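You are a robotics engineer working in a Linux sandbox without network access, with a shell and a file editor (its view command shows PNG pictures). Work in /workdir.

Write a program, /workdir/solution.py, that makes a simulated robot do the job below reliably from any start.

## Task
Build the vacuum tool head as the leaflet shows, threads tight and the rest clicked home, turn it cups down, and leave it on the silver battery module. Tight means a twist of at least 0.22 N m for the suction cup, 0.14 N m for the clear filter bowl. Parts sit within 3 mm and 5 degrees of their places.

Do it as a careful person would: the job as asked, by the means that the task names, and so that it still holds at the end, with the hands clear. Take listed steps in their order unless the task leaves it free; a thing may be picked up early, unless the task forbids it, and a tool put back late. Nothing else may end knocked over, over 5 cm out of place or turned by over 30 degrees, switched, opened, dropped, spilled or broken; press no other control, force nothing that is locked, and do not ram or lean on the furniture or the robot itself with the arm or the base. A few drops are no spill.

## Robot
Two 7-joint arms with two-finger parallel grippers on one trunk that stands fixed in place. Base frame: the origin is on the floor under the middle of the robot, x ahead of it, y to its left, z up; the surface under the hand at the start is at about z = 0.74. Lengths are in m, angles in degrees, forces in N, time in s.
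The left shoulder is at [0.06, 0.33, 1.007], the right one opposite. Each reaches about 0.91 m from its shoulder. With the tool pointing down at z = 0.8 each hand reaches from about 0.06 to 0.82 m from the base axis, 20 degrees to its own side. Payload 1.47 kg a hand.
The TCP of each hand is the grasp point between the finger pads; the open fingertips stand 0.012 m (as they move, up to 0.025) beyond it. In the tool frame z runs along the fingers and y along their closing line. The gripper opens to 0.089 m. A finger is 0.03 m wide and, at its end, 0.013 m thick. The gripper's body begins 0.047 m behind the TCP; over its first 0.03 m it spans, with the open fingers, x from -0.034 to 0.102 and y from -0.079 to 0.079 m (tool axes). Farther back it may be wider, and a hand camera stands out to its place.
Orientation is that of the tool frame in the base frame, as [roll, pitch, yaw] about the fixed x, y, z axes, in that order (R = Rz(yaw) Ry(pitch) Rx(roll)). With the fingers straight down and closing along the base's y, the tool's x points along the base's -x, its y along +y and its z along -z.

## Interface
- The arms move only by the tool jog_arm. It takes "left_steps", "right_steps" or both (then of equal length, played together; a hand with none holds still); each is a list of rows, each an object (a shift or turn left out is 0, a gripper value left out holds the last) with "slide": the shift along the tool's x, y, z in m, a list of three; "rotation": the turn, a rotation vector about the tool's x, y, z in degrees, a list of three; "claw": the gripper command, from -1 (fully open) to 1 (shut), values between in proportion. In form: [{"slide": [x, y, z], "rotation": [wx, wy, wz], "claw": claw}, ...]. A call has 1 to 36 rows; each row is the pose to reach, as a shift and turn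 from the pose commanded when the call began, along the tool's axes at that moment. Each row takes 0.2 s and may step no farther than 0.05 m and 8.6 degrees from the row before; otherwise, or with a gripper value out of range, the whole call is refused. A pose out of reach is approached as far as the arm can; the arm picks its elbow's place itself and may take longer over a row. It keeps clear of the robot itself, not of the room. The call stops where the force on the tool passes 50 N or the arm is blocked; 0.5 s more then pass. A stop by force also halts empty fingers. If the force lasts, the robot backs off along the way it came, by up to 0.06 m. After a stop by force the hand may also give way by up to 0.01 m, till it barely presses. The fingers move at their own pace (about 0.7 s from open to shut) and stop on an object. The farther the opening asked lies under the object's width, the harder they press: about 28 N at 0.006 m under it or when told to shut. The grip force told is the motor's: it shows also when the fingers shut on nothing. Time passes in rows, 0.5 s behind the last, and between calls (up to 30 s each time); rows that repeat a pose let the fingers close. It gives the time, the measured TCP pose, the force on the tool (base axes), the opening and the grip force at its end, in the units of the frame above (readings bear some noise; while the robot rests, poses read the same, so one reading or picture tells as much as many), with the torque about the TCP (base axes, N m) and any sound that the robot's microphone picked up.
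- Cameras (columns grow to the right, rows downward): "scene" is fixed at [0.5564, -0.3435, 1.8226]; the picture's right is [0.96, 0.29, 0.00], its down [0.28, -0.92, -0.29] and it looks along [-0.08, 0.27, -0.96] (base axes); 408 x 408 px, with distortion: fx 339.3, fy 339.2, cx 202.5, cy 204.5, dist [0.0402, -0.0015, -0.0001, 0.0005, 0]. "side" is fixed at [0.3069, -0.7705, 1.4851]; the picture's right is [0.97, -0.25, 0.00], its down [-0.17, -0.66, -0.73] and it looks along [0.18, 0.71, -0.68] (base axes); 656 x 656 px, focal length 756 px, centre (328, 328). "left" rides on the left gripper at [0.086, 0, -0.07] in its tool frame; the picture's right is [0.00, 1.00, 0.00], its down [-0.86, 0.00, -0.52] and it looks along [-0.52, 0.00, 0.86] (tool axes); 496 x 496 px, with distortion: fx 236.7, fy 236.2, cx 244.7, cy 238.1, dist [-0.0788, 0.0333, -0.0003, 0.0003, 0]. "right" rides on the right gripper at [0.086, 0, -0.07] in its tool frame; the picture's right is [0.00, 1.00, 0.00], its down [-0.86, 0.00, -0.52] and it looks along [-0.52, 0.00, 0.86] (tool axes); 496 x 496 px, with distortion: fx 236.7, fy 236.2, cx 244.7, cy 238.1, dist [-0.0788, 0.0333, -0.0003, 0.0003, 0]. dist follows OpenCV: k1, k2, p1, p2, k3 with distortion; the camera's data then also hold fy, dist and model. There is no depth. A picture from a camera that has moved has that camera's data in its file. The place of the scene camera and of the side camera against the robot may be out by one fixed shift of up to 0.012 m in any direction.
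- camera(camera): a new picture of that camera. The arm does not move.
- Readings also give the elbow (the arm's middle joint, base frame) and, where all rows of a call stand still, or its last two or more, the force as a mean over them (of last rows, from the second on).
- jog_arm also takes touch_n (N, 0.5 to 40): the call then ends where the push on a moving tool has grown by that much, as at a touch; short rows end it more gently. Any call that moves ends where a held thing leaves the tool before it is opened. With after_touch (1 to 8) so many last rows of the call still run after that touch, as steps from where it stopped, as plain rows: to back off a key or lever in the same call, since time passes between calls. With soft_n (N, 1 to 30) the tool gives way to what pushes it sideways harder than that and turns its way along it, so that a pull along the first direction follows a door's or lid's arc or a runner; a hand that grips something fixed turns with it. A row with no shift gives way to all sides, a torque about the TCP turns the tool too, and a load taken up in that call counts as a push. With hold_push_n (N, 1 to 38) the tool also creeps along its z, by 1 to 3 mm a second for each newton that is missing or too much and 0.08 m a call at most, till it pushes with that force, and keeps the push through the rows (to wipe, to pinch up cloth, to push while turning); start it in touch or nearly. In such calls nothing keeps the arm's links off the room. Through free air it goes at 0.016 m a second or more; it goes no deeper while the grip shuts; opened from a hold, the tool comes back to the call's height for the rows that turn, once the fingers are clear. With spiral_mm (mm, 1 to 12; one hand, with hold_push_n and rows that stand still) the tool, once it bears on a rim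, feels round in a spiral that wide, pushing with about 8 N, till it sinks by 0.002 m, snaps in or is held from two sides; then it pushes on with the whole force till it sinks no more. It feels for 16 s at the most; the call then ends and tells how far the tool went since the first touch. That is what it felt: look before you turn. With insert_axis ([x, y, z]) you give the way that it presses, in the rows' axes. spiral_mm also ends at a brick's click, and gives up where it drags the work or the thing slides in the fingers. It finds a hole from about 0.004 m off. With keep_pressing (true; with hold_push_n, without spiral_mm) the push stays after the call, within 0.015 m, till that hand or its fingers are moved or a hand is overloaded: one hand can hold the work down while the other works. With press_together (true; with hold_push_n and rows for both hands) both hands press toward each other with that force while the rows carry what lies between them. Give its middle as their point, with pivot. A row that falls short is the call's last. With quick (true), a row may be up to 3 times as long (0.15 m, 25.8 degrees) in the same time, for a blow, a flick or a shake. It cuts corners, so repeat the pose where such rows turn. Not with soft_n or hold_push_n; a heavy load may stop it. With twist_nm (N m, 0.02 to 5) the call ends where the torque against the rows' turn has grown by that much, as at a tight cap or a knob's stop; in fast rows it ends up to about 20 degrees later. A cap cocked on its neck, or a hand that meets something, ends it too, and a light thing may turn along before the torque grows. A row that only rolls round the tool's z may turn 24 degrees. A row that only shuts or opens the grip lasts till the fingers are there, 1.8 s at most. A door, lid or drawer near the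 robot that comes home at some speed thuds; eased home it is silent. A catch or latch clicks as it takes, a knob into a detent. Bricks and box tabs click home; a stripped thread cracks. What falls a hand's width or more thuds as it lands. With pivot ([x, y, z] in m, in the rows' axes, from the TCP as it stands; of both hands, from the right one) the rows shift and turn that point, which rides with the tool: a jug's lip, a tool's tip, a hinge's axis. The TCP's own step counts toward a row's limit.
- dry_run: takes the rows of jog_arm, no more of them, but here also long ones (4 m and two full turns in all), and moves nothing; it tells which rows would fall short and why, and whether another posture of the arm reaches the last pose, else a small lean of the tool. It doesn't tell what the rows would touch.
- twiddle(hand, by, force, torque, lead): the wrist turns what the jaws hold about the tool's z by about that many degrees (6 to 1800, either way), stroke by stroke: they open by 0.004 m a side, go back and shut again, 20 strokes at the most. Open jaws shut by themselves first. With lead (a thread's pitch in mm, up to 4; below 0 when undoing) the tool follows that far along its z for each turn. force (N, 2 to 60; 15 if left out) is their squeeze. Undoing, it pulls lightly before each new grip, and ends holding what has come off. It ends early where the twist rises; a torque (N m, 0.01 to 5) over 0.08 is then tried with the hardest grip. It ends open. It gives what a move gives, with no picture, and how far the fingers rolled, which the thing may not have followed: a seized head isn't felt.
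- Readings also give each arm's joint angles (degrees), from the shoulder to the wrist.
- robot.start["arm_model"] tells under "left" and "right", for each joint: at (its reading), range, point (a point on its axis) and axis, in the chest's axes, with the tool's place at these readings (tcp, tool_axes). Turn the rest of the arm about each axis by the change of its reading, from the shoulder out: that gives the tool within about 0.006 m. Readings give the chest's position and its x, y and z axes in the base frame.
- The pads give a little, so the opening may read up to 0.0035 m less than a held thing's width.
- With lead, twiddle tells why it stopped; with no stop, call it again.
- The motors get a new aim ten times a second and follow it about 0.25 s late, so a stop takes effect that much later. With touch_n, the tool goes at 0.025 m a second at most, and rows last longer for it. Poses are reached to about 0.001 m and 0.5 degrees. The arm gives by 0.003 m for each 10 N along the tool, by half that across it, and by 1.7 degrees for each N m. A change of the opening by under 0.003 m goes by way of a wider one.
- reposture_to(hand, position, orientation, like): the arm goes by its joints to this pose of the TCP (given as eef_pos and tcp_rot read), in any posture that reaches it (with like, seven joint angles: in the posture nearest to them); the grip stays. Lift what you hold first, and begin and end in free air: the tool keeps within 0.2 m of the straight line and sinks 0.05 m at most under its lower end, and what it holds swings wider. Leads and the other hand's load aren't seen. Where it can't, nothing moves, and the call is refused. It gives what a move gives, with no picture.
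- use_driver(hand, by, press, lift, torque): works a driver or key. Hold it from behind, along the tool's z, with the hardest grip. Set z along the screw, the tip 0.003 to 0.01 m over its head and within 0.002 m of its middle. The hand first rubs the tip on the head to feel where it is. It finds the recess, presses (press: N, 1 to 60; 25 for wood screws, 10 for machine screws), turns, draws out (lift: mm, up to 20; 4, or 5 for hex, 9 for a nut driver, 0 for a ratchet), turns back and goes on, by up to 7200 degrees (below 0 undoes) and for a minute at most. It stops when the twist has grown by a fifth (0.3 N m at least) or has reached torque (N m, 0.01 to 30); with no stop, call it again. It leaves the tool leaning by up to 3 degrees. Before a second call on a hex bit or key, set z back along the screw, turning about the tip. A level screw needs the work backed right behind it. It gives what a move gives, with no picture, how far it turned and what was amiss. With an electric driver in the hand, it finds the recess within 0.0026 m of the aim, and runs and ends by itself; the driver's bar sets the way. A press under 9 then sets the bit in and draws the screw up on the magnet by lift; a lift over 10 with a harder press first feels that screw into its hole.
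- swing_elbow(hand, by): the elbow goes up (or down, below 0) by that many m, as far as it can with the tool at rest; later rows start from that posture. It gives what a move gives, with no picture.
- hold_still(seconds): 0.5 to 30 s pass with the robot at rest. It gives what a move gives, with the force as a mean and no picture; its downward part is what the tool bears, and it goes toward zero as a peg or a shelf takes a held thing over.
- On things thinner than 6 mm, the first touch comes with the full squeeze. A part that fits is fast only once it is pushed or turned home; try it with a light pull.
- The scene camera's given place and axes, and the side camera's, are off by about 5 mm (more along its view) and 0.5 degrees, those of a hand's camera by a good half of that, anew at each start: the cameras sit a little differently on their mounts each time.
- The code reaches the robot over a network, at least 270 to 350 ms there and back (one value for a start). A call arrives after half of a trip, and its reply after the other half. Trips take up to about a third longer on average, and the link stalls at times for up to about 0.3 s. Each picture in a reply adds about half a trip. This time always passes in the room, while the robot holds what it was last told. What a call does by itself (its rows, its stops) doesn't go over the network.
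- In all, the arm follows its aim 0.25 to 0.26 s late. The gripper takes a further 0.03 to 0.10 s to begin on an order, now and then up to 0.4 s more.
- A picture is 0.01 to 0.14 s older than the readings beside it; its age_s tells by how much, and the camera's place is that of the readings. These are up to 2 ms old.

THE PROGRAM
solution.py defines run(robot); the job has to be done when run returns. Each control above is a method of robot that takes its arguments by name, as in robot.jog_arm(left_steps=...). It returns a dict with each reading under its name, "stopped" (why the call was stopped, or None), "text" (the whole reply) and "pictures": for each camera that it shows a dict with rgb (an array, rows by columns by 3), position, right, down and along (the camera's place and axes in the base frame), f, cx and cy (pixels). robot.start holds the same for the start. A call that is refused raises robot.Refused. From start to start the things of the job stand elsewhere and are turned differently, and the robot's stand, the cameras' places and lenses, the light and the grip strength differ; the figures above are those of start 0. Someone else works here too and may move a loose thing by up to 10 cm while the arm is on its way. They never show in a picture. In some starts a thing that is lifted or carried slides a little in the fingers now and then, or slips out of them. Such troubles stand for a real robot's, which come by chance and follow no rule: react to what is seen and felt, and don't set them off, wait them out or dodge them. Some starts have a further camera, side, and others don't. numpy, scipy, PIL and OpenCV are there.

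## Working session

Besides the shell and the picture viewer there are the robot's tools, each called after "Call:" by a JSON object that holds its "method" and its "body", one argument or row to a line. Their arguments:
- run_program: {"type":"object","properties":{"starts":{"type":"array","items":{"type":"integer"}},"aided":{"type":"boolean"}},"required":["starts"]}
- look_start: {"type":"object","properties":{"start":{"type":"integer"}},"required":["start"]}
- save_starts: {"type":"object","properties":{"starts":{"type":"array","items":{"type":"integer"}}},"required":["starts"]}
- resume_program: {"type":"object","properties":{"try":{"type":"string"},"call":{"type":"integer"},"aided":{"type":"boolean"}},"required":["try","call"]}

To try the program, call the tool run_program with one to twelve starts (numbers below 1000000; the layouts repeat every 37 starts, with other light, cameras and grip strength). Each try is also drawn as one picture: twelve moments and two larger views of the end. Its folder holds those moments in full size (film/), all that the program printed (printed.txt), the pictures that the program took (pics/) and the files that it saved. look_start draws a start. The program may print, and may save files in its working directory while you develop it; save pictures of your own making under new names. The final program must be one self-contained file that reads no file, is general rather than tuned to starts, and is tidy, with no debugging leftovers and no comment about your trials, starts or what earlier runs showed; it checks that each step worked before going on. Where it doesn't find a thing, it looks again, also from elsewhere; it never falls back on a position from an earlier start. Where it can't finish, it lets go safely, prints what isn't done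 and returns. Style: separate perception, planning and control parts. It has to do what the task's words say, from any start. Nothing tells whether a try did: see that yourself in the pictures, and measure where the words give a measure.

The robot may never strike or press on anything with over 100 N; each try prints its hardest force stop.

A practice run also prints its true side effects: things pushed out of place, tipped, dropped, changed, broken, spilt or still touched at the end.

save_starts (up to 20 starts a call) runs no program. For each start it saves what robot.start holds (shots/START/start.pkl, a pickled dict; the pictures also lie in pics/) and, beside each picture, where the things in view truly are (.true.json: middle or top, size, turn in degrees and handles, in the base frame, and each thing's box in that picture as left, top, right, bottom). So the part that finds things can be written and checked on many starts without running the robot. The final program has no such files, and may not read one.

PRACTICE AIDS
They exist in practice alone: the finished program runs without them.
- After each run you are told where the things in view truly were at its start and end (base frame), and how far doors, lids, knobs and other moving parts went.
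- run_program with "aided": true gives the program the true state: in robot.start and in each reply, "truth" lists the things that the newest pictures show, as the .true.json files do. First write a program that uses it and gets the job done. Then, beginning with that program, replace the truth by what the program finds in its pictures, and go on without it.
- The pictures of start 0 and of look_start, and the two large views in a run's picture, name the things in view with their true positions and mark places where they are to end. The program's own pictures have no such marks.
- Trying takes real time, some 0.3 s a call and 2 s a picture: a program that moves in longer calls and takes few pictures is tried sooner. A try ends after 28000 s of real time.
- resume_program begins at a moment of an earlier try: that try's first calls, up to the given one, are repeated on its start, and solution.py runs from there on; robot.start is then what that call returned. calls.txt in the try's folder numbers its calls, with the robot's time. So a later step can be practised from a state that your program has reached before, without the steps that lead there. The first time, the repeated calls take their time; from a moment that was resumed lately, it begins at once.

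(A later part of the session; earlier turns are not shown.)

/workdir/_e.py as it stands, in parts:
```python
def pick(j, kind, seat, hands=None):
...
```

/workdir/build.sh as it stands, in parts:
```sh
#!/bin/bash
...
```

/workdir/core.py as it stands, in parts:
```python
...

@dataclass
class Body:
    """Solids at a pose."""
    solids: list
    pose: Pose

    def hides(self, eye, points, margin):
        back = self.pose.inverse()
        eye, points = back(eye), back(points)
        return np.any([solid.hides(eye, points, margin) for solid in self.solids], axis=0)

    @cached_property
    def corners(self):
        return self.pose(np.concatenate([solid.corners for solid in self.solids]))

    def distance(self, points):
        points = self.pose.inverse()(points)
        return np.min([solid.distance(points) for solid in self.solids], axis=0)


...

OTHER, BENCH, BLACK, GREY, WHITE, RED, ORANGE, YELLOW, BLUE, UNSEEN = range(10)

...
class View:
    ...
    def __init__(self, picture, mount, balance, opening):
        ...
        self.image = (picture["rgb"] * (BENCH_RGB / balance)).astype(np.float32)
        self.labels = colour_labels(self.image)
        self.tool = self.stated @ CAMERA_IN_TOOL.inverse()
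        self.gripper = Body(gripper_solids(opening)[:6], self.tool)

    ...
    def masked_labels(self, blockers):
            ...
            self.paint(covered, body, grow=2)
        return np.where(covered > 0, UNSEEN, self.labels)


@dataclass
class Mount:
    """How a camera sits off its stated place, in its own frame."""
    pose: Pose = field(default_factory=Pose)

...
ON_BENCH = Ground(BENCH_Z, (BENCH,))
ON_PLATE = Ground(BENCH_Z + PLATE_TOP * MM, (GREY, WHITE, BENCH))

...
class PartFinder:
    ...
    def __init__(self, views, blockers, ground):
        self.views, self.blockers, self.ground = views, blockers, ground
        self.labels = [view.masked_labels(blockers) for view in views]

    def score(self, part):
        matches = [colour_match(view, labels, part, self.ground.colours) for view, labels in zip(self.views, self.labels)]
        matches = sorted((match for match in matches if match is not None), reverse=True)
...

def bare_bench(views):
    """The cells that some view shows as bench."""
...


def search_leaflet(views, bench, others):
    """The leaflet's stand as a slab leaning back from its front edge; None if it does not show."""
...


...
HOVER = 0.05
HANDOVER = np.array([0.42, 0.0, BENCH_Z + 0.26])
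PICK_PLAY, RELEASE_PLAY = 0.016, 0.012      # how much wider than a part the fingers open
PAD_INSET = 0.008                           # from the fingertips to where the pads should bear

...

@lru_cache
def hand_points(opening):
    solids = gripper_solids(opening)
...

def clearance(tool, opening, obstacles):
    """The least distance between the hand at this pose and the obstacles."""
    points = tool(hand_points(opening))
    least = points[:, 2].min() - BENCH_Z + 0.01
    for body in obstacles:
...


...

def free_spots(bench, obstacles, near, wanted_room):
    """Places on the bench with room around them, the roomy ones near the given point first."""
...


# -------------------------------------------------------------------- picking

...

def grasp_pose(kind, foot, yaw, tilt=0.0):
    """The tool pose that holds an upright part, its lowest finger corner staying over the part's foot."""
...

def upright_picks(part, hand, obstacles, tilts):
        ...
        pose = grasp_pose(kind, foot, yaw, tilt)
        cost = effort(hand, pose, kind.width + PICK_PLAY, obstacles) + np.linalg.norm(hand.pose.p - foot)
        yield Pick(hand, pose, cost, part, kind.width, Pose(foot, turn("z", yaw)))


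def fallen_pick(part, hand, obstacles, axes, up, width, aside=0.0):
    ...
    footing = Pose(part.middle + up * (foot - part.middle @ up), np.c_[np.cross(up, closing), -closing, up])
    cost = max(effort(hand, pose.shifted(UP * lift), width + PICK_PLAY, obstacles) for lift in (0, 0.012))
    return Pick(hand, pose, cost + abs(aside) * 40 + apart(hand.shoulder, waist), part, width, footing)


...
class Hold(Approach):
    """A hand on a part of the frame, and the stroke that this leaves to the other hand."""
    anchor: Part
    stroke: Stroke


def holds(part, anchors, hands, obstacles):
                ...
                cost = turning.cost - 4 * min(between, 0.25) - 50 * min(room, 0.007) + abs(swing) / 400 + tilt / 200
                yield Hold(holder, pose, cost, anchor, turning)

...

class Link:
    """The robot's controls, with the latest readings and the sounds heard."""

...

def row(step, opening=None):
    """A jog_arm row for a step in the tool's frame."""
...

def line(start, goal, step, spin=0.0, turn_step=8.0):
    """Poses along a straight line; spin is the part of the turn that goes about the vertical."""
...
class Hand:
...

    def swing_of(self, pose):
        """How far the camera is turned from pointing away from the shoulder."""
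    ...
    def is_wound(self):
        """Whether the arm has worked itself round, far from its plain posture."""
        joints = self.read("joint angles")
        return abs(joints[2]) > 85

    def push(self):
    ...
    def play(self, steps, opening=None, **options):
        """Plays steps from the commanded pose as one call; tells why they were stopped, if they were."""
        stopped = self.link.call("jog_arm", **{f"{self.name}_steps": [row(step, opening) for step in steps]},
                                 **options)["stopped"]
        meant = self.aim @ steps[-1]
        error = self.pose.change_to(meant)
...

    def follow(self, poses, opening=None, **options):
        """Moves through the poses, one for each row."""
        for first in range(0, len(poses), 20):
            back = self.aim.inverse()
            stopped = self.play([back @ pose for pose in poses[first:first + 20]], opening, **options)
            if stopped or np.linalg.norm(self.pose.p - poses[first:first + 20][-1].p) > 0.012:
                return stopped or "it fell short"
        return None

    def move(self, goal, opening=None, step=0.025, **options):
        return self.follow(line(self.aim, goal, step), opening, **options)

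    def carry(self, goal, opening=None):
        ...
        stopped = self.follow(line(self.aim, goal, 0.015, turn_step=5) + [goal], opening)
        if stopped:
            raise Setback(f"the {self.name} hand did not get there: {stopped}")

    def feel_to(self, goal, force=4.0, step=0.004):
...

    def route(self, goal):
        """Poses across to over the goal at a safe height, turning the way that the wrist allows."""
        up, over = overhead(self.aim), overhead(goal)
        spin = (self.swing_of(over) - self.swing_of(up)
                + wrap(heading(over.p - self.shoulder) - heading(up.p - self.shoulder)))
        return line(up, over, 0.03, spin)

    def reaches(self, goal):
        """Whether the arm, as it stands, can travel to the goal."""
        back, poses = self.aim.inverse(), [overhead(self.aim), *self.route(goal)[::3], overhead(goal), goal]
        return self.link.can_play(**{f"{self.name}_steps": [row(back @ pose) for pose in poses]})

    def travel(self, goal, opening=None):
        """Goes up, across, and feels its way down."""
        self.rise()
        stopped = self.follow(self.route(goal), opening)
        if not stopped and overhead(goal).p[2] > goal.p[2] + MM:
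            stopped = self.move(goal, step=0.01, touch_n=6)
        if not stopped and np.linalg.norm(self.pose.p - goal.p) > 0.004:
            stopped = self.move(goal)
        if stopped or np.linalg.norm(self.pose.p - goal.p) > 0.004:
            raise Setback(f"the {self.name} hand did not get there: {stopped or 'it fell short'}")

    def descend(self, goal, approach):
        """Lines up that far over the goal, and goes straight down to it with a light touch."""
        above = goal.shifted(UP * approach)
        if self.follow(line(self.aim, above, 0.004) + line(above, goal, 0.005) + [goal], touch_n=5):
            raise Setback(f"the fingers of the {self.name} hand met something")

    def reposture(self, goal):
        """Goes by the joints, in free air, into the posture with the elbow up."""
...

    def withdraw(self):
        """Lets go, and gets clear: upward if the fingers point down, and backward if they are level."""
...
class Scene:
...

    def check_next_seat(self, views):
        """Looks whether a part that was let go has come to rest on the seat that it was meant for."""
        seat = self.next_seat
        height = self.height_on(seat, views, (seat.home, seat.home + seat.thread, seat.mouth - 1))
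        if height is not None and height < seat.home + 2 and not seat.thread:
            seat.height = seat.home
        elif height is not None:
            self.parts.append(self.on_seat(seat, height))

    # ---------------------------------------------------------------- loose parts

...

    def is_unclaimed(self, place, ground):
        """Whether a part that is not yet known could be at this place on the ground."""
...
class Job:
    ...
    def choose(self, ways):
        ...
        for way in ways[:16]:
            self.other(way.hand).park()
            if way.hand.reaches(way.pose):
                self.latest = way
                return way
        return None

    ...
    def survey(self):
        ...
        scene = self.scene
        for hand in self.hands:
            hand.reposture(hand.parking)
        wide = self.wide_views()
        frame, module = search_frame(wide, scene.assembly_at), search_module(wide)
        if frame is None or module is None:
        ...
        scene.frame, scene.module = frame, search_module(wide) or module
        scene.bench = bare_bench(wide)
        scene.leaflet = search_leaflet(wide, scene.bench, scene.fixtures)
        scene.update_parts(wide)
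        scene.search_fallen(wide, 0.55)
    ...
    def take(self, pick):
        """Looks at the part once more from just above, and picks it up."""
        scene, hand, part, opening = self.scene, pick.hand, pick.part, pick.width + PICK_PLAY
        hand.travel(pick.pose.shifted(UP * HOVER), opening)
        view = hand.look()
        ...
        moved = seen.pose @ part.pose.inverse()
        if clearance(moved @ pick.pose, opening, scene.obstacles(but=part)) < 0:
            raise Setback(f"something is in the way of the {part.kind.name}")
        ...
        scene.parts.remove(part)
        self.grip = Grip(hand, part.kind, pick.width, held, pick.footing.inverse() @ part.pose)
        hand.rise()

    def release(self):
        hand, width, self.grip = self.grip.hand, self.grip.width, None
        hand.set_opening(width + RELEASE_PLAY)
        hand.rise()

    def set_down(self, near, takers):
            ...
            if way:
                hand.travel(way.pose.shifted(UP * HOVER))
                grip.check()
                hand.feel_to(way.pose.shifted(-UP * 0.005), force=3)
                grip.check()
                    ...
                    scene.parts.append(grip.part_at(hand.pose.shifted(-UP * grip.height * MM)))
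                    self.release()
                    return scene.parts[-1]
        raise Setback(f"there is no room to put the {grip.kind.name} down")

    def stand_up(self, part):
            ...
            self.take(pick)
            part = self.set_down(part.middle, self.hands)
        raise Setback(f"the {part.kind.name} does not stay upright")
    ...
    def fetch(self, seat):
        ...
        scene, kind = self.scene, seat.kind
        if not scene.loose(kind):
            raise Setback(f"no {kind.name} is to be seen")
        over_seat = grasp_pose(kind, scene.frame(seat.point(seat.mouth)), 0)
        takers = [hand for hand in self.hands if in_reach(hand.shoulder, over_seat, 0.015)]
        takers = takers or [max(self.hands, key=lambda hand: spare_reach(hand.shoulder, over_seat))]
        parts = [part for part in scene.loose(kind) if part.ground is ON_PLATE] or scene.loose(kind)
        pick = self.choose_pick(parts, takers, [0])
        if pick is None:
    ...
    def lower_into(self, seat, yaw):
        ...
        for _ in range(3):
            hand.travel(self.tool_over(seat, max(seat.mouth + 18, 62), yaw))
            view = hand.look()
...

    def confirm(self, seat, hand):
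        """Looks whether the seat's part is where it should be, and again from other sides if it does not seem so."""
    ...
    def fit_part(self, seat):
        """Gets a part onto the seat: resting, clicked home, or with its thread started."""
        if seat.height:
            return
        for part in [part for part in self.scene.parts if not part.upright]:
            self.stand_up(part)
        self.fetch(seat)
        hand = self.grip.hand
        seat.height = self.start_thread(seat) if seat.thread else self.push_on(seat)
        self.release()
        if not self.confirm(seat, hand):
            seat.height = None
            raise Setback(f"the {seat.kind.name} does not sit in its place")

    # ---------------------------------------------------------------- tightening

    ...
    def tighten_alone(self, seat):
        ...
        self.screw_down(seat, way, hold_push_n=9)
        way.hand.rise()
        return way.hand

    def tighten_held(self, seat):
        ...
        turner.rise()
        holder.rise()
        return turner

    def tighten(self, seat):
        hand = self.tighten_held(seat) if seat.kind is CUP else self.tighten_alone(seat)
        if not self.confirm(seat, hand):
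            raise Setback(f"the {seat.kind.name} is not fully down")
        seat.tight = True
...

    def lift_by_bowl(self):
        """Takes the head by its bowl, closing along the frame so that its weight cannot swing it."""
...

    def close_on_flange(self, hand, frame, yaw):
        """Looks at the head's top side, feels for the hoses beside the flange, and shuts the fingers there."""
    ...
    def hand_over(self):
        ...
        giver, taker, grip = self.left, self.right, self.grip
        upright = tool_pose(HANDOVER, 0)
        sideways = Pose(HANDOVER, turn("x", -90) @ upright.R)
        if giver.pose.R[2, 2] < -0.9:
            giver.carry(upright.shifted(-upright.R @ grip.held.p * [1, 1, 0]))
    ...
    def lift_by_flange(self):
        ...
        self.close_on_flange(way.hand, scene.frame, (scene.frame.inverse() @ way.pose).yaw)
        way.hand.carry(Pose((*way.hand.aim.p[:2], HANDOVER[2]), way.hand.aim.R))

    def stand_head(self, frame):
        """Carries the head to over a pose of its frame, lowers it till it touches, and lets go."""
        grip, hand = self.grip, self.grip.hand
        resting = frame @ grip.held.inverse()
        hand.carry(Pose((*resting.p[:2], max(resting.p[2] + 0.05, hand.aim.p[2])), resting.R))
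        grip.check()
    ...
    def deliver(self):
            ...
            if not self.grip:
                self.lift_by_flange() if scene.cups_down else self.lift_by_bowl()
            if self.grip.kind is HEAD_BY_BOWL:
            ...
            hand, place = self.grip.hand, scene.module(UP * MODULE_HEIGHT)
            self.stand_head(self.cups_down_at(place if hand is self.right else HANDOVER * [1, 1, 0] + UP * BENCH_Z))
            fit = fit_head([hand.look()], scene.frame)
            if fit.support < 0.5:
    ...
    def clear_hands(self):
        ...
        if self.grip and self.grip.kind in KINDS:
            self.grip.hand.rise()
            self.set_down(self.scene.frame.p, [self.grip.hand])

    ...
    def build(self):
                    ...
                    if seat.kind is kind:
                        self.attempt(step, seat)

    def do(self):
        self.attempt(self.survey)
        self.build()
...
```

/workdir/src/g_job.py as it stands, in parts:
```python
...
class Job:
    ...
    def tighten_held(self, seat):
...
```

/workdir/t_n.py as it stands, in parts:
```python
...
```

```bash
cd /workdir && python3 t_n.py 22 33 420 520 200 | grep -v '# found\|# dry\|short by' | head -30;  sed -n 424,433p runs/022_start33/trace.txt | cut -c1-200; grep -c unreachable runs/022_start33/trace.txt; python3 t_n.py 22 13 1 2000 200 | grep -A2 'left the tool' | head -4;  python3 t_n.py 22 6 425 440 200
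```

```text
424 c287 # frame [-0.57 -1.64 -2.43] 0.86 1113
425 c287 # sits suction cup [ 0.02 -0.27 70.59] [71.47916666666667] 0.91 226
426 c287 # TAKE suction cup left [471.54 450.82 740.  ] yaw 16 z [ 0.  0. -1.] cost 0.29
430 c290 # seen [ 0.56 -0.5 ] 0.97
433 c292 # SETBACK the left hand shut to 0 mm instead of 40
434 c292 # frame [0.556, 0.139, 0.778] y-101.0 t0 [0.74, 0.816] cup [0.471, 0.362, 0.757] y-7.0 t83 [0.731, 0.784]
449 c306 # find frame 0.85 (array([555.6 , 139.34, 740.  ]), -100.78418734689451, (0.9999999999999994))
459 c312 # examined suction cup [469.69 362.26 756.58] [-0.14 -0.98  0.12] [(0.94, 287)]
462 c314 # TAKE suction cup right [472.3  379.94 754.47] yaw 82 z [ 0.12  0.83 -0.55] cost 2.27
467 c318 # seen [ 0.77 -1.45] 0.98
472 c321 # unreachable right [464.65 344.31 780.96] [ 0.39  0.21 -0.89] 208.36761619158852
474 c321 # unreachable right [474.76 338.19 780.96] [ 0.01  0.45 -0.89] 268.3676161915885
476 c321 # unreachable right [464.56 319.48 780.96] [ 0.4   0.21 -0.89] 207.4052396548463
478 c321 # unreachable right [489.42 319.76 780.96] [ 0.4   0.2  -0.89] 205.8716294897089
480 c321 # unreachable right [514.28 320.04 780.96] [ 0.41  0.19 -0.89] 204.39124345544315
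482 c321 # unreachable right [489.32 294.95 780.96] [ 0.4   0.19 -0.89] 204.8321500258459
484 c321 # unreachable right [463.22 275.87 780.96] [ 0.45 -0.03 -0.89] 175.31489683314874
486 c321 # unreachable right [464.37 269.86 780.96] [ 0.4   0.19 -0.89] 205.31489683314874
488 c321 # unreachable right [463.24 251.1  780.96] [ 0.45 -0.04 -0.89] 174.1787137184968
490 c321 # unreachable right [464.27 245.08 780.96] [ 0.41  0.19 -0.89] 204.17871371849677
492 c321 # unreachable right [488.25 276.19 780.96] [ 0.44 -0.05 -0.89] 173.73571394185285
494 c321 # unreachable right [695.4  139.12 780.96] [ 0.18  0.41 -0.89] 246.63298497280047
496 c321 # unreachable right [670.33 114.15 780.96] [ 0.18  0.41 -0.89] 246.25850808607768
498 c321 # unreachable right [670.61 139.04 780.96] [ 0.17  0.41 -0.89] 247.73469108800685
500 c321 # unreachable right [670.89 163.93 780.96] [ 0.16  0.42 -0.89] 249.15381288051066
502 c321 # unreachable right [676.07  88.24 780.96] [-0.04  0.45 -0.89] -85.27616746019586
504 c321 # unreachable right [670.04  89.28 780.96] [ 0.19  0.41 -0.89] 244.72383253980414
506 c321 # unreachable right [651.3   88.26 780.96] [-0.05  0.44 -0.89] -84.1518396301914
507 c321 # SET DOWN [475.   0. 740.] yaw 158 z [ 0.42 -0.16 -0.89] cost 0.96
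511 c324 # down at 1.3
   # frame [-0.57 -1.64 -2.43] 0.86 1113
   # sits suction cup [ 0.02 -0.27 70.59] [71.47916666666667] 0.91 226
   # TAKE suction cup left [471.54 450.82 740.  ] yaw 16 z [ 0.  0. -1.] cost 0.29
288 l jog_arm fetch>take>travel  t=708 p[470.6 451.1 909.5] r[179.7, -0.1, 16.1] F[-0.5  0.1 -0.3] T[-0.02, -0.01, -0.01] o56.1 g0  
289 l jog_arm take>travel>move {'touch_n': 6} t=712 p[471.4 451.1 828.6] r[179.9, 0.1, 16.5] F[0.2 0.2 0.7] T[-0.02, 0.03, 0.01] o56.1 g0  
290 l camera fetch>take>look 
   # seen [ 0.56 -0.5 ] 0.97
291 l jog_arm fetch>take>descend {'touch_n': 5} t=716 p[472.1 450.8 778.7] r[179.9, 0.0, 16.5] F[ 0.5  0.6 -0.2] T[0.0, 0.02, -0.01] o56.1 g0  
292 l jog_arm take>grasp>set_opening  t=718 p[472.1 450.8 778.8] r[179.9, 0.0, 16.5] F[-0.  0.  0.] T[0.03, -0.05, -0.01] o0.0 g22  
   # SETBACK the left hand shut to 0 mm instead of 40
22
811 c617 617 r jog_arm deliver>stand_head>carry  t=1364 p[ 460.5 -301.8 1006.9] r[179.9, -0.1, 0.4] F[-1.3 -0.2 -0.1] T[0.0, -0.02, -0.02] o0.0 g22  stopped in row 2 (right hand): the held thing left the tool;
812 c617 # SETBACK the right hand did not get there: stopped in row 2 (right hand): the held thing left the tool; the commanded pose is now the measured one
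813 c617 # frame [0.461, -0.301, 0.902] y-90.0 t180 [0.864, 0.94] spacer [0.428, -0.218, 0.893] y-72.0 t180 [0.873, 0.913] spacer [0.494, -0.382, 0.893] y114.0 t180 [0.873, 0.913] spacer [0.495, -0.219, 0.893]
829 c632 # find frame 0.01 (array([ 460.78, -301.05,  940.  ]), 89.8138054369414, (-1.0))
426 c302 # pull 2.5 at 1.6
431 c306 # frame [ 0.93 -0.86 -1.37] 0.88 1122
432 c306 # sits suction cup [ 0.04 -0.47 70.68] [71.47916666666667] 0.93 224
433 c306 # TAKE suction cup left [519.99 379.97 740.  ] yaw 6 z [ 0.  0. -1.] cost 0.27
437 c309 # seen [8.54 4.52] 0.00
438 c309 # SETBACK the suction cup is not where it was
439 c309 # frame [0.568, 0.112, 0.778] y-140.0 t0 [0.74, 0.816] cup [0.534, 0.432, 0.759] y126.0 t4 [0.739, 0.779]
```

```bash
cd /workdir && mkdir -p old_ctx4 && cp src/*.py old_ctx4/ && cat > ed.py <<'EOF'
def sub(fn, old, new, count=1):
    p = '/workdir/src/' + fn; s = open(p).read()
    assert s.count(old) >= 1, ('missing', fn, old[:80])
    assert count != 1 or s.count(old) == 1, ('ambiguous', fn, old[:80])
    open(p, 'w').write(s.replace(old, new))
def between(fn, first, upto, new):
    """Replaces the text from first up to (not including) upto."""
    p = '/workdir/src/' + fn; s = open(p).read()
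    assert s.count(first) == 1, ('first', s.count(first), first)
    a = s.index(first); b = s.index(upto, a + 1) if upto else len(s)
    open(p, 'w').write(s[:a] + new + s[b:])
A, B, C, D, E, F, G = 'a_geometry.py b_models.py c_perception.py d_planning.py e_control.py f_scene.py g_job.py'.split()
EOF
cat > p1.py <<'EOF'
from ed import *
# ---------------- perception
sub(B, "OTHER, BENCH, BLACK, GREY, WHITE, RED, ORANGE, YELLOW, BLUE, UNSEEN = range(10)",
       "OTHER, BENCH, BLACK, GREY, WHITE, METAL, RED, ORANGE, YELLOW, BLUE, UNSEEN = range(11)")
sub(C, """        self.labels = colour_labels(self.image)
""", """        self.labels = colour_labels(self.image)
        self.glare = picture["rgb"].max(2) > 245
""")
sub(C, """        return np.where(covered > 0, UNSEEN, self.labels)
""", """        return np.where(covered > 0, UNSEEN, self.labels)

    def metal_apart(self, labels):
        \"\"\"The labels with the pale ones sorted into the cold white of metal and the warm white of plastic.\"\"\"
        _, g, b = cv2.GaussianBlur(self.image, (0, 0), 1.0).transpose(2, 0, 1) + 6
        return np.where(np.isin(labels, (GREY, WHITE)), np.where((b > 0.972 * g) | self.glare, METAL, WHITE), labels)
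""")
sub(C, "ON_PLATE = Ground(BENCH_Z + PLATE_TOP * MM, (GREY, WHITE, BENCH))", "ON_PLATE = Ground(BENCH_Z + PLATE_TOP * MM, (METAL, BENCH))")
sub(C, """        self.labels = [view.masked_labels(blockers) for view in views]
""", """        self.labels = [view.masked_labels(blockers) for view in views]
        if METAL in ground.colours:
            self.labels = [view.metal_apart(labels) for view, labels in zip(views, self.labels)]
""")
between(C, "def bare_bench(views):", "def search_leaflet", '''class Bench:
    """The cells that some view shows as bare bench, and how far each cell lies from the bench's edge."""

    def __init__(self, views):
        self.bare = np.any([Grid.labels(view, BENCH_Z) == BENCH for view in views], axis=0)
        wide = cv2.morphologyEx(self.bare.astype(np.uint8), cv2.MORPH_OPEN, np.ones((5, 5)))
        _, patches, stats, _ = cv2.connectedComponentsWithStats(wide)
        largest = patches == 1 + stats[1:, cv2.CC_STAT_AREA].argmax()
        top = cv2.fillConvexPoly(np.zeros_like(wide), cv2.convexHull(cv2.findNonZero(largest.astype(np.uint8))), 1)
        self.margins = cv2.distanceTransform(np.pad(top, 1), cv2.DIST_L2, 3)[1:-1, 1:-1] * Grid.CELL

    def margin(self, points):
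        cells = np.clip(np.rint((points[..., :2] - Grid.LOW) / Grid.CELL), 0, np.array(self.bare.shape) - 1).astype(int)
        return self.margins[cells[..., 0], cells[..., 1]]


''')
sub(F, "def is_unclaimed", "def is_unclaimed")
between(F, "    def check_next_seat(self, views):", "    # ---------------------------------------------------------------- loose parts", '''    def check_next_seat(self, views):
        """Looks whether a part that was let go has come to rest on the seat that it was meant for."""
        seat = self.next_seat
        height = self.height_on(seat, views, (seat.home, seat.home + seat.thread, seat.mouth - 1))
        if height is not None and height > seat.home - 3:
            self.parts.append(self.on_seat(seat, height))

''')

# ---------------- planning
sub(D, """HANDOVER = np.array([0.42, 0.0, BENCH_Z + 0.26])
PICK_PLAY, RELEASE_PLAY = 0.016, 0.012      # how much wider than a part the fingers open
""", """CARRY_Z = BENCH_Z + 0.06                    # the underside of a carried part stays over any other loose part
HANDOVER_Z = BENCH_Z + 0.25
PICK_PLAY, RELEASE_PLAY = 0.016, 0.012      # how much wider than a part the fingers open
TIGHT_PLAY, BRUSH = 0.006, 0.003            # in a tight spot they open less, and may brush past things
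""")
sub(D, """@lru_cache
def hand_points""", '''def drawn_in(shoulder, pose):
    """The pose, drawn toward the shoulder as far as the arm needs."""
    return pose.shifted(unit((shoulder - pose.p) * [1, 1, 0]) * 1.1 * max(0.005 - spare_reach(shoulder, pose), 0))


@lru_cache
def hand_points''')
sub(D, '''def clearance(tool, opening, obstacles):
    """The least distance between the hand at this pose and the obstacles."""
    points = tool(hand_points(opening))
''', '''def clearance(tool, opening, obstacles, load=None):
    """The least distance, up to 20 mm, between the obstacles and the hand with its load at this pose."""
    points = tool(hand_points(opening))
    points = points if load is None else np.r_[points, load.body.corners]
''')
between(D, "def free_spots(", "# -------------------------------------------------------------------- picking", '''def skimming(route, grip, obstacles):
    """The route lowered till hand and part pass just over the things, so that a part that slips does not fall far."""
    sinks = []
    for pose in route:
        depths = np.arange(grip.part_at(pose).lowest - CARRY_Z, 0, -0.01)
        lowered = ((depth, pose.shifted(-UP * depth)) for depth in depths)
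        sinks.append(next((depth for depth, tool in lowered
                           if clearance(tool, grip.width, obstacles, grip.part_at(tool)) > 0.017), 0))
    rows_apart = np.abs(np.subtract.outer(range(len(route)), range(len(route))))
    sinks = (sinks + 0.025 * np.maximum(rows_apart - 1, 0)).min(1)
    return [pose.shifted(-UP * sink) for pose, sink in zip(route, sinks)]


def free_spots(bench, obstacles, near, wanted_room):
    """Places on the bench with room around them, the roomy ones near the given point first."""
    spots = Grid.points(BENCH_Z)[::5, ::5][(bench.bare & (bench.margins > 0.05))[::5, ::5]]
    room = np.min([body.distance(spots + UP * 0.02) for body in obstacles], axis=0)
    cost = np.linalg.norm(spots - near, axis=1) + 4 * np.maximum(wanted_room - np.minimum(room, bench.margin(spots)), 0)
    return [spots[index] for index in np.argsort(cost) if room[index] > 0.035]


def stud_reach(frame, hands):
    """The spare reach of the nearer arm over the frame's farthest stud."""
    poses = [overhead(tool_pose(frame(np.array([x, y, 0]) * MM), 0)) for x, y in STUDS]
    return min(max(spare_reach(hand.shoulder, pose) for hand in hands) for pose in poses)


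def handier_place(frame, hands, bench, obstacles):
    """The nearest pose that the frame can be slid to where all studs are well in reach; None if there is none."""
    underside = frame(FRAME[0].filled(0.01))
    shifts = [np.array([x, y, 0]) * 0.01 for x, y in product(range(-12, 1), range(-12, 13))]
    for shift in sorted(shifts, key=np.linalg.norm):
        swept = np.concatenate([underside + shift * share for share in (0.33, 0.67, 1)])
        if (stud_reach(frame.shifted(shift), hands) > 0.04 and bench.margin(underside + shift).min() > 0.01
                and min(body.distance(swept).min() for body in obstacles) > 0.02):
            return frame.shifted(shift)
    return None


def handover_point(bench):
    """A point in front of the robot that is well over the bench."""
    points = np.array([(x, 0.05, HANDOVER_Z) for x in np.arange(0.42, 0.59, 0.02)])
    return points[np.minimum(bench.margin(points), 0.16).argmax()]


''')
between(D, "@dataclass\nclass Pick(Approach):", "def grasp_pose", '''@dataclass
class Pick(Approach):
    """A grasp of a part that is so wide there. The footing is the plane that it will be put down on."""
    opening: float
    part: Part
    width: float
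    footing: Pose


def fingers_around(hand, poses, width, obstacles):
    """What it costs to get the fingers around something at these poses, and their opening for it."""
    for surcharge, (play, room) in enumerate(((PICK_PLAY, MM), (TIGHT_PLAY, MM), (TIGHT_PLAY, -BRUSH))):
        cost = max(effort(hand, pose, width + play, obstacles, room) for pose in poses)
        if cost < np.inf:
            break
    return cost + 2 * surcharge, width + play


''')
sub(D, """        cost = effort(hand, pose, kind.width + PICK_PLAY, obstacles) + np.linalg.norm(hand.pose.p - foot)
        yield Pick(hand, pose, cost, part, kind.width, Pose(foot, turn("z", yaw)))
""", """        cost, opening = fingers_around(hand, [pose], kind.width, obstacles)
        yield Pick(hand, pose, cost + apart(hand.pose.p, foot), opening, part, kind.width, Pose(foot, turn("z", yaw)))
""")
sub(D, """    cost = max(effort(hand, pose.shifted(UP * lift), width + PICK_PLAY, obstacles) for lift in (0, 0.012))
    return Pick(hand, pose, cost + abs(aside) * 40 + apart(hand.shoulder, waist), part, width, footing)
""", """    cost, opening = fingers_around(hand, [pose, pose.shifted(UP * 0.012)], width, obstacles)
    return Pick(hand, pose, cost + abs(aside) * 40 + apart(hand.shoulder, waist), opening, part, width, footing)
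""")
sub(D, """    anchor: Part
    stroke: Stroke
""", """    stroke: Stroke
""")
sub(D, "yield Hold(holder, pose, cost, anchor, turning)", "yield Hold(holder, pose, cost, turning)")
sub(G, "hold.anchor.pose.p * 1000", "hold.pose.p * 1000")

# ---------------- control
between(E, "def row(step, opening=None):", "def line(", '''def rows(steps, opening=None):
    """jog_arm rows for steps in the tool's frame; their rotation vectors run on past half a turn."""
    claw = {} if opening is None else {"claw": float(np.clip(1 - 2 * opening / FULL_OPENING, -1, 1))}
    made, last = [], np.zeros(3)
    for step in steps:
        short = Rotation.from_matrix(step.R).as_rotvec(degrees=True)
        last = min((short, short - 360 * unit(short)), key=lambda vector: np.linalg.norm(vector - last))
        made.append({"slide": step.p.tolist(), "rotation": last.tolist(), **claw})
    return made


''')
sub(E, '''class Link:
''', '''FELL_SHORT = "it fell short"


class Link:
''')
sub(E, '''        """Whether the arm has worked itself round, far from its plain posture."""
        joints = self.read("joint angles")
        return abs(joints[2]) > 85
''', '''        """Whether the upper arm has worked itself round, or the wrist is about to flip."""
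        joints = self.read("joint angles")
        return abs(joints[2]) > 85 or joints[5] < 15
''')
sub(E, '''        stopped = self.link.call("jog_arm", **{f"{self.name}_steps": [row(step, opening) for step in steps]},
                                 **options)["stopped"]
''', '''        stopped = self.link.call("jog_arm", **{f"{self.name}_steps": rows(steps, opening)}, **options)["stopped"]
''')
between(E, "    def follow(self, poses", "    def move(self", '''    def follow(self, poses, opening=None, **options):
        """Moves through the poses, in one row for each where they are close enough together."""
        for first in range(0, len(poses), 16):
            some, back = [self.aim, *poses[first:first + 16]], self.aim.inverse()
            steps = [back @ pose for a, b in zip(some, some[1:]) for pose in line(a, b, 0.045, turn_step=8.2)]
            stopped = self.play(steps, opening, **options)
            if stopped or not self.is_at(some[-1], 0.012):
                return stopped or FELL_SHORT
        return None

''')
sub(E, '''    def swing_of(self''', '''    def is_at(self, goal, tolerance):
        error = self.pose.change_to(goal)
        return np.linalg.norm(error[:3]) < tolerance and np.linalg.norm(error[3:]) < np.radians(4)

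    def swing_of(self''')
between(E, "    def route(self, goal):", "    def descend(", '''    def route(self, goal):
        """Poses from over the hand to over the goal at a safe height, turning the way that the wrist allows."""
        up, over = overhead(self.aim), overhead(goal)
        spin = (self.swing_of(over) - self.swing_of(up)
                + wrap(heading(over.p - self.shoulder) - heading(up.p - self.shoulder)))
        return [up] + [drawn_in(self.shoulder, pose) for pose in line(up, over, 0.03, spin)]

    def reaches(self, goal):
        """Whether the arm, as it stands, can travel to the goal."""
        back, route = self.aim.inverse(), self.route(goal)
        return self.link.can_play(**{f"{self.name}_steps": rows(back @ pose for pose in [*route[::3], route[-1], goal])})

    def travel(self, goal, opening=None, lowered=list):
        """Goes up, across, and feels its way down; by way of its parking place if the arm cannot go straight."""
        for detour in (self.is_wound, True):
            if detour:
                self.unwind()
            route = lowered(self.route(goal))
            self.rise(route[0].p[2] - self.aim.p[2])
            stopped = self.follow(route[1:], opening)
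            if stopped != FELL_SHORT:
                break
        if not stopped and route[-1].p[2] > goal.p[2] + MM:
            stopped = self.move(goal, step=0.01, touch_n=6)
        if not stopped and not self.is_at(goal, 0.004):
            stopped = self.move(goal)
        if stopped or not self.is_at(goal, 0.004):
            raise Setback(f"the {self.name} hand did not get there: {stopped or FELL_SHORT}")

''')
sub(E, '''        if stopped:
            raise Setback(f"the {self.name} hand was stopped on its way up: {stopped}")
''', '''        if stopped and stopped != FELL_SHORT:
            raise Setback(f"the {self.name} hand was stopped on its way up: {stopped}")
''')
between(E, "    def reposture(self, goal):", "    def withdraw(", '''    def unwind(self):
        """Goes to the parking place, and there by the joints into the posture with the elbow up."""
        goal = self.parking
        self.rise()
        stopped = self.move(Pose(goal.p, self.aim.R))
        if stopped and stopped != FELL_SHORT:
            raise Setback(f"the {self.name} hand did not get there: {stopped}")
        like = [-self.side * heading(goal.p - self.shoulder), -30, 0, 130, 0, 80, 0]
        self.link.call("reposture_to", hand=self.name, position=goal.p.tolist(), like=[float(x) for x in like],
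                       orientation=Rotation.from_matrix(goal.R).as_euler("xyz", degrees=True).tolist())
        self.aim = self.pose

    def park(self):
        if not self.is_wound and not self.is_at(self.parking, 0.02):
            self.travel(self.parking)
        if self.is_wound:
            self.unwind()

''')

# ---------------- job
sub(G, '''            self.other(way.hand).park()
            if way.hand.reaches(way.pose):
''', '''            self.other(way.hand).park()
            if way.hand.is_wound:
                way.hand.unwind()
            if way.hand.reaches(way.pose):
''')
sub(G, "            hand.reposture(hand.parking)\n", "            hand.unwind()\n")
sub(G, """        scene.bench = bare_bench(wide)
        scene.leaflet = search_leaflet(wide, scene.bench, scene.fixtures)
""", """        scene.bench = Bench(wide)
        scene.leaflet = search_leaflet(wide, scene.bench.bare, scene.fixtures)
""")
sub(G, '''        """Looks at the part once more from just above, and picks it up."""
        scene, hand, part, opening = self.scene, pick.hand, pick.part, pick.width + PICK_PLAY
''', '''        """Looks at the part once more from just above, and shuts the fingers on it."""
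        scene, hand, part, opening = self.scene, pick.hand, pick.part, pick.opening
''')
sub(G, "scene.obstacles(but=part)) < 0:", "scene.obstacles(but=part)) < -BRUSH - MM:")
sub(G, '''pick.footing.inverse() @ part.pose)
        hand.rise()
''', '''pick.footing.inverse() @ part.pose)

    def bring(self, goal):
        """Carries the held part to a tool pose."""
        self.grip.hand.travel(goal, lowered=lambda route: skimming(route, self.grip, self.scene.obstacles()))
        self.grip.check()
''')
sub(G, """                hand.travel(way.pose.shifted(UP * HOVER))
                grip.check()
""", """                self.bring(way.pose.shifted(UP * HOVER))
""")
sub(G, "            hand.travel(self.tool_over(seat, max(seat.mouth + 18, 62), yaw))", "            self.bring(self.tool_over(seat, max(seat.mouth + 18, 62), yaw))")
sub(G, """        grip = self.grip
        grip.check()
        fit = fit_in_hand""", """        grip = self.grip
        fit = fit_in_hand""")
sub(G, """        parts = [part for part in scene.loose(kind) if part.ground is ON_PLATE] or scene.loose(kind)
""", """        parts = [part for part in scene.loose(kind) if part.upright]
        parts = [part for part in parts if part.ground is ON_PLATE] or parts
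""")
sub(G, """        if not scene.loose(kind):
            raise Setback(f"no {kind.name} is to be seen")
""", """        if not scene.loose(kind):
            raise Setback(f"no {kind.name} is to be seen")
        for part in [part for part in scene.parts if not part.upright and part.ground is ON_PLATE]:
            self.stand_up(part)
        if not any(part.upright for part in scene.loose(kind)):
            self.stand_up(scene.loose(kind)[0])
""")
between(G, "        if seat.height:\n            return\n", "        self.release()\n        if not self.confirm(seat, hand):\n            seat.height = None", '''        self.fetch(seat)
        grip, hand = self.grip, self.grip.hand
        if apart(grip.pose.p, self.scene.frame(seat.point(0))) < 0.004 and self.is_fast(hand):
            seat.height = float(np.clip(grip.height - 1.5, seat.home, seat.home + seat.thread))
        else:
            seat.height = self.start_thread(seat) if seat.thread else self.push_on(seat)
''')
between(G, "    def lift_by_bowl(self):", "    def close_on_flange", '''    def lift_by_bowl(self, height):
        """Takes the head by its bowl, closing along the frame so that its weight cannot swing it."""
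        scene, hand = self.scene, self.left
        bowl = next(scene.on_seat(seat) for seat in scene.seats if seat.kind is BOWL)
        for each in self.hands:
            each.unwind()
        self.close_on(hand, grasp_pose(BOWL, bowl.pose.p, wrap(2 * scene.frame.yaw + 180) / 2), BOWL.width + 0.008)
        hand.grasp(BOWL.width)
        self.grip = Grip(hand, HEAD_BY_BOWL, BOWL.width, hand.pose.inverse() @ scene.frame)
        hand.carry(hand.aim.shifted(UP * height))

    def bring_frame_near(self):
        """Moves the frame closer if a stud is at the very end of the arms' reach."""
        scene = self.scene
        if not self.grip and stud_reach(scene.frame, self.hands) > 0.02:
            return
        loose = [part.body for part in scene.parts]
        place = handier_place(scene.frame, self.hands, scene.bench, loose + [Body(MODULE, scene.module)])
        note('SHIFT FRAME', scene.frame.p, place and place.p)  # DEV
        if place is not None:
            if not self.grip:
                self.lift_by_bowl(0.015)
            self.stand_head(place, 0.015)
            scene.track_frame(self.left.look())

''')
sub(G, """        upright = tool_pose(HANDOVER, 0)
        sideways = Pose(HANDOVER, turn("x", -90) @ upright.R)
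""", """        upright = tool_pose(handover_point(self.scene.bench), 0)
        sideways = Pose(upright.p, turn("x", -90) @ upright.R)
""")
sub(G, "HANDOVER[2]", "HANDOVER_Z")
sub(G, '''    def stand_head(self, frame):
''', '''    def stand_head(self, frame, over=0.03):
''')
sub(G, "max(resting.p[2] + 0.05, hand.aim.p[2])", "max(resting.p[2] + over, hand.aim.p[2])")
sub(G, "self.lift_by_flange() if scene.cups_down else self.lift_by_bowl()", "self.lift_by_flange() if scene.cups_down else self.lift_by_bowl(0.12)")
sub(G, """            self.stand_head(self.cups_down_at(place if hand is self.right else HANDOVER * [1, 1, 0] + UP * BENCH_Z))
""", """            self.stand_head(self.cups_down_at(place if hand is self.right else np.r_[handover_point(scene.bench)[:2], BENCH_Z]))
""")
sub(G, """                for hand in self.hands:
                    if hand.is_wound and not self.grip:
                        hand.park()
""", "")
sub(G, """                        self.attempt(step, seat)
""", """                        self.attempt(step, seat)
            if kind is BOWL:
                self.attempt(self.bring_frame_near)
""")
sub(G, """            self.grip.hand.rise()
            self.set_down""", """            self.set_down""")
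EOF
python3 p1.py && ./build.sh && python3 lint.py core.py | grep -v 'unused local'; cat t_fall.py; cat ds.py
```

```text
unused globals ['run']
long lines [527, 729, 1138, 1312, 1504, 1585, 1635, 1838, 2020, 2055, 2127]
from ds import *
import sys,time,core
from multiprocessing import Pool
def things(T):
    out=[]
    for t in T:
        k=[k for k in KINDS if k.name==t['name']]
        if k: out.append((k[0],np.array(t['centre']),t.get('tilt',0),t['yaw']))
    return out
def one(a):
    run,st,fallen=a
    K=list(looks(run,[st],'wide_views')); K=K[-5:] if fallen else K[:5]
    T={}
    for k in K:
        for t in k['truth']: T[(t['name'],tuple(np.round(t.get('centre',t.get('top')),2)))]=t
    T=list(T.values())
    sc=Scene(); V=[k['view'] for k in K]
    fr=[t for t in T if 'frame' in t['name']][0]
    sc.frame=fit_model(V,sc.assembly_at,Pose((*fr['centre'][:2],0.74),turn('z',fr['yaw'])),PLANAR,(4,3,2,1.5)).pose
    sc.module=search_module(V); t0=time.time()
    sc.update_parts(V); sc.search_fallen(V,0.55); out=['== %d/%d %.0fs'%(run,st,time.time()-t0)]; used=[]; sco=[]
    for kind,c,tilt,yaw in things(T):
        m=[p for p in sc.parts if apart(p.middle,c)<0.02]
        if not m: out.append('  MISSED %s %s %s'%(kind.name,c,tilt)); continue
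        p=min(m,key=lambda p:apart(p.middle,c)); used.append(p); lean=np.degrees(np.arccos(p.pose.R[2,2])); sco.append(p.score)
        if tilt or p.kind is not kind or lean>1 or apart(p.middle,c)>0.003 or p.score<0.7:
            out.append('  %s%s tilt %s lean %.0f head %.0f err %s score %.2f ev %.0f'%(kind.name,'' if p.kind is kind else ' AS '+p.kind.name,tilt,lean,heading(p.pose.R[:,2]),(p.middle-c)*1000,p.score,p.evidence))
    out+=['  FALSE %s %s %.2f'%(p.kind.name,p.middle,p.score) for p in sc.parts if p not in used]
    return '\n'.join(out)
if __name__=='__main__':
    if sys.argv[1]=='drop': A=[(21,s,True) for s in (1,3,4,7,8,12)]
    else: A=[(int(d[5:8]),int(d.split('start')[-1]),False) for r in sys.argv[1].split(',') for d in sorted(glob.glob('runs/%03d_*'%int(r)))]
    with Pool(2) as P:
        for o in P.imap(one,A): print(o,flush=True)
"""looks(run) -> list of dict(start,n,hand,who,view,truth,kind,notes)"""
import pickle,glob,re,os,numpy as np
import core
from core import *
from replay import Replay
np.set_printoptions(precision=2, suppress=True, linewidth=200)
def mounts(d):
    f=d+'/mounts.pkl'
    if not os.path.exists(f):
        import importlib
        j=(importlib.import_module('core3') if int(d[5:8])<=21 else core).Job(Replay(d)); j.survey()
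        pickle.dump({h.name:(h.mount.pose.p,h.mount.pose.R) for h in j.hands},open(f,'wb'))
    return {k:Mount(Pose(*v)) for k,v in pickle.load(open(f,'rb')).items()}
def looks(run,starts=None,want=''):
    for d in sorted(glob.glob('runs/%03d_start*'%run)):
        st=int(d.split('start')[-1])
        if starts and st not in starts: continue
        M=mounts(d); L=[x for x in pickle.load(open(d+'/log.pkl','rb')) if x[0]!='dry_run']
        lines=[l for l in open(d+'/trace.txt').read().split('\n') if ' dry_run ' not in l]; kind=None; bal={'left':BENCH_RGB,'right':BENCH_RGB}; last=L[0][2]
        for i,l in enumerate(lines):
            if '# TAKE' in l: kind=[k for k in KINDS if k.name in l][0]
            m=re.match(r'(\d+) (\w) (\w+) (\S+)',l)
            if not m: continue
            n=int(m[1]); r=L[n][2]
            if m[3]!='camera': last=r; continue
            h=L[n][1]['camera']
            if h not in M: continue
            pic=r['pictures'][h]; b=bench_colour(pic['rgb']); bal[h]=bal[h] if b is None else b
            if want not in m[4]: continue
            notes=[]
            for l2 in lines[i+1:]:
                if '#' not in l2: break
                notes.append(l2.strip())
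            yield dict(start=st,n=n,hand=h,who=m[4],view=View(pic,M[h],bal[h],last[h+'_opening']),truth=r.get('truth',[]),kind=kind,notes=notes,last=last,pic=pic)
```

```bash
cd /workdir && cat > p2.py <<'EOF'
from ed import *
between(G, "    def confirm(self, seat, hand):", "    # ---------------------------------------------------------------- tightening", '''    def confirm(self, seat):
        """Looks whether the seat's part is where it should be, and again from other sides if it does not seem so."""
        scene = self.scene
        for hand in self.hands:
            if apart(hand.pose.p, scene.frame(seat.point(0))) < 0.03:
                view = hand.look()
                scene.track_frame(view, [self.other(hand).body], pivot=seat.point(0))
                if scene.is_seated(seat, [view]):
                    return True
        return scene.is_seated(seat, self.views_around(scene.frame.p))

    def fit_part(self, seat):
        """Gets a part onto the seat: resting, clicked home, or with its thread started."""
        if not seat.height:
            self.fetch(seat)
            if apart(self.grip.pose.p, self.scene.frame(seat.point(0))) < 0.004 and self.is_fast(self.grip.hand):
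                seat.height = float(np.clip(self.grip.height - 1.5, seat.home, seat.home + seat.thread))
            else:
                seat.height = self.start_thread(seat) if seat.thread else self.push_on(seat)
            self.release()
        if not self.confirm(seat):
            seat.height = None
            raise Setback(f"the {seat.kind.name} does not sit in its place")

''')
sub(G, """        way.hand.rise()
        return way.hand
""", """        way.hand.rise()
""")
sub(G, """        holder.rise()
        return turner
""", """        holder.rise()
""")
sub(G, """        hand = self.tighten_held(seat) if seat.kind is CUP else self.tighten_alone(seat)
        if not self.confirm(seat, hand):
""", """        if seat.kind is CUP:
            self.tighten_held(seat)
        else:
            self.tighten_alone(seat)
        if not self.confirm(seat):
""")
EOF
python3 p2.py && ./build.sh && cat old_ctx4/[a-g]_*.py | grep -v '# DEV$' > core4.py && sed -i "s/importlib.import_module('core3') if int(d\[5:8\])<=21 else core/importlib.import_module('core3') if int(d[5:8])<=21 else importlib.import_module('core4') if int(d[5:8])==22 else core/" ds.py && cat > t_plate.py <<'EOF'
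from ds import *
import time
for st,ns in ((11,(60,62,64)),(7,(88,91,93)),(3,(56,58,60))):
    K=[k for k in looks(22,[st],'look_again>views_around')][:3]; V=[k['view'] for k in K]
    T={t['name']:t for k in K for t in k['truth']}; fr=T['tool head frame']
    sc=Scene(); sc.frame=fit_model(V,sc.assembly_at,Pose((*fr['centre'][:2],0.74),turn('z',fr['yaw'])),PLANAR,(4,3,2,1.5)).pose
    sc.module=Pose((2,2,0.74))
    for s in sc.seats[1:]: s.height=None
    sc.seats=sc.seats[:1]; t0=time.time()
    sc.search_parts(V,ON_PLATE,lambda k:(0,90),0.2)
    print(st,T.get('white filter',{}).get('centre'),[(p.middle*1000,p.pose.R[:,2],p.score,p.evidence) for p in sc.parts],time.time()-t0)
    if sc.parts:
        p=sc.reexamine(sc.parts[0],V); print('   ',p.middle*1000,p.pose.R[:,2],p.score)
EOF
export OMP_NUM_THREADS=1 OPENBLAS_NUM_THREADS=1; cat replay.py; python3 t_plate.py
```

```text
import pickle, numpy as np, glob
np.set_printoptions(precision=1, suppress=True, linewidth=200)
class Replay:
    class Refused(Exception): pass
    def __init__(s, folder):
        s.log=pickle.load(open(folder+'/log.pkl','rb')); s.start=s.log[0][2]; s.i=0
    def __getattr__(s,name):
        def f(**kw):
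            s.i+=1
            assert s.log[s.i][0]==name,(s.i,name,s.log[s.i][0])
            return s.log[s.i][2]
        return f
def run_dir(n): return glob.glob('/workdir/runs/%03d_*'%n)[0]Traceback (most recent call last):
  File "/workdir/t_plate.py", line 10, in <module>
    sc.search_parts(V,ON_PLATE,lambda k:(0,90),0.2)
    ~~~~~~~~~~~~~~~^^^^^^^^^^^^^^^^^^^^^^^^^^^^^^^^
  File "/workdir/core.py", line 1547, in search_parts
    for part in distinct([part for kind in self.missing_kinds for part in finder.find(
                                                                          ~~~~~~~~~~~^
            kind, leans_of(kind), lambda place: self.is_unclaimed(place, ground), least)]):
            ^^^^^^^^^^^^^^^^^^^^^^^^^^^^^^^^^^^^^^^^^^^^^^^^^^^^^^^^^^^^^^^^^^^^^^^^^^^^
  File "/workdir/core.py", line 793, in find
    fitted = [self.refine(guess) for lean in leans for guess in self.guesses(kind, view, pixel, lean)]
                                                                ~~~~~~~~~~~~^^^^^^^^^^^^^^^^^^^^^^^^^
  File "/workdir/core.py", line 783, in guesses
    guess.score = self.score(guess)
                  ~~~~~~~~~~^^^^^^^
  File "/workdir/core.py", line 729, in score
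    matches = [colour_match(view, labels, part, self.ground.colours) for view, labels in zip(self.views, self.labels)]
               ~~~~~~~~~~~~^^^^^^^^^^^^^^^^^^^^^^^^^^^^^^^^^^^^^^^^^
  File "/workdir/core.py", line 698, in colour_match
    drawn = view.paint(np.zeros_like(labels), part.body, by_solid=True)
  File "/workdir/core.py", line 434, in paint
    cv2.fillConvexPoly(canvas, hull, int(index) + 1 if by_solid else 1, shift=4)
    ~~~~~~~~~~~~~~~~~~^^^^^^^^^^^^^^^^^^^^^^^^^^^^^^^^^^^^^^^^^^^^^^^^^^^^^^^^^^
cv2.error: OpenCV(4.12.0) :-1: error: (-5:Bad argument) in function 'fillConvexPoly'
> Overload resolution failed:
>  - Layout of the output array img is incompatible with cv::Mat
>  - Expected Ptr<cv::UMat> for argument 'img'
```

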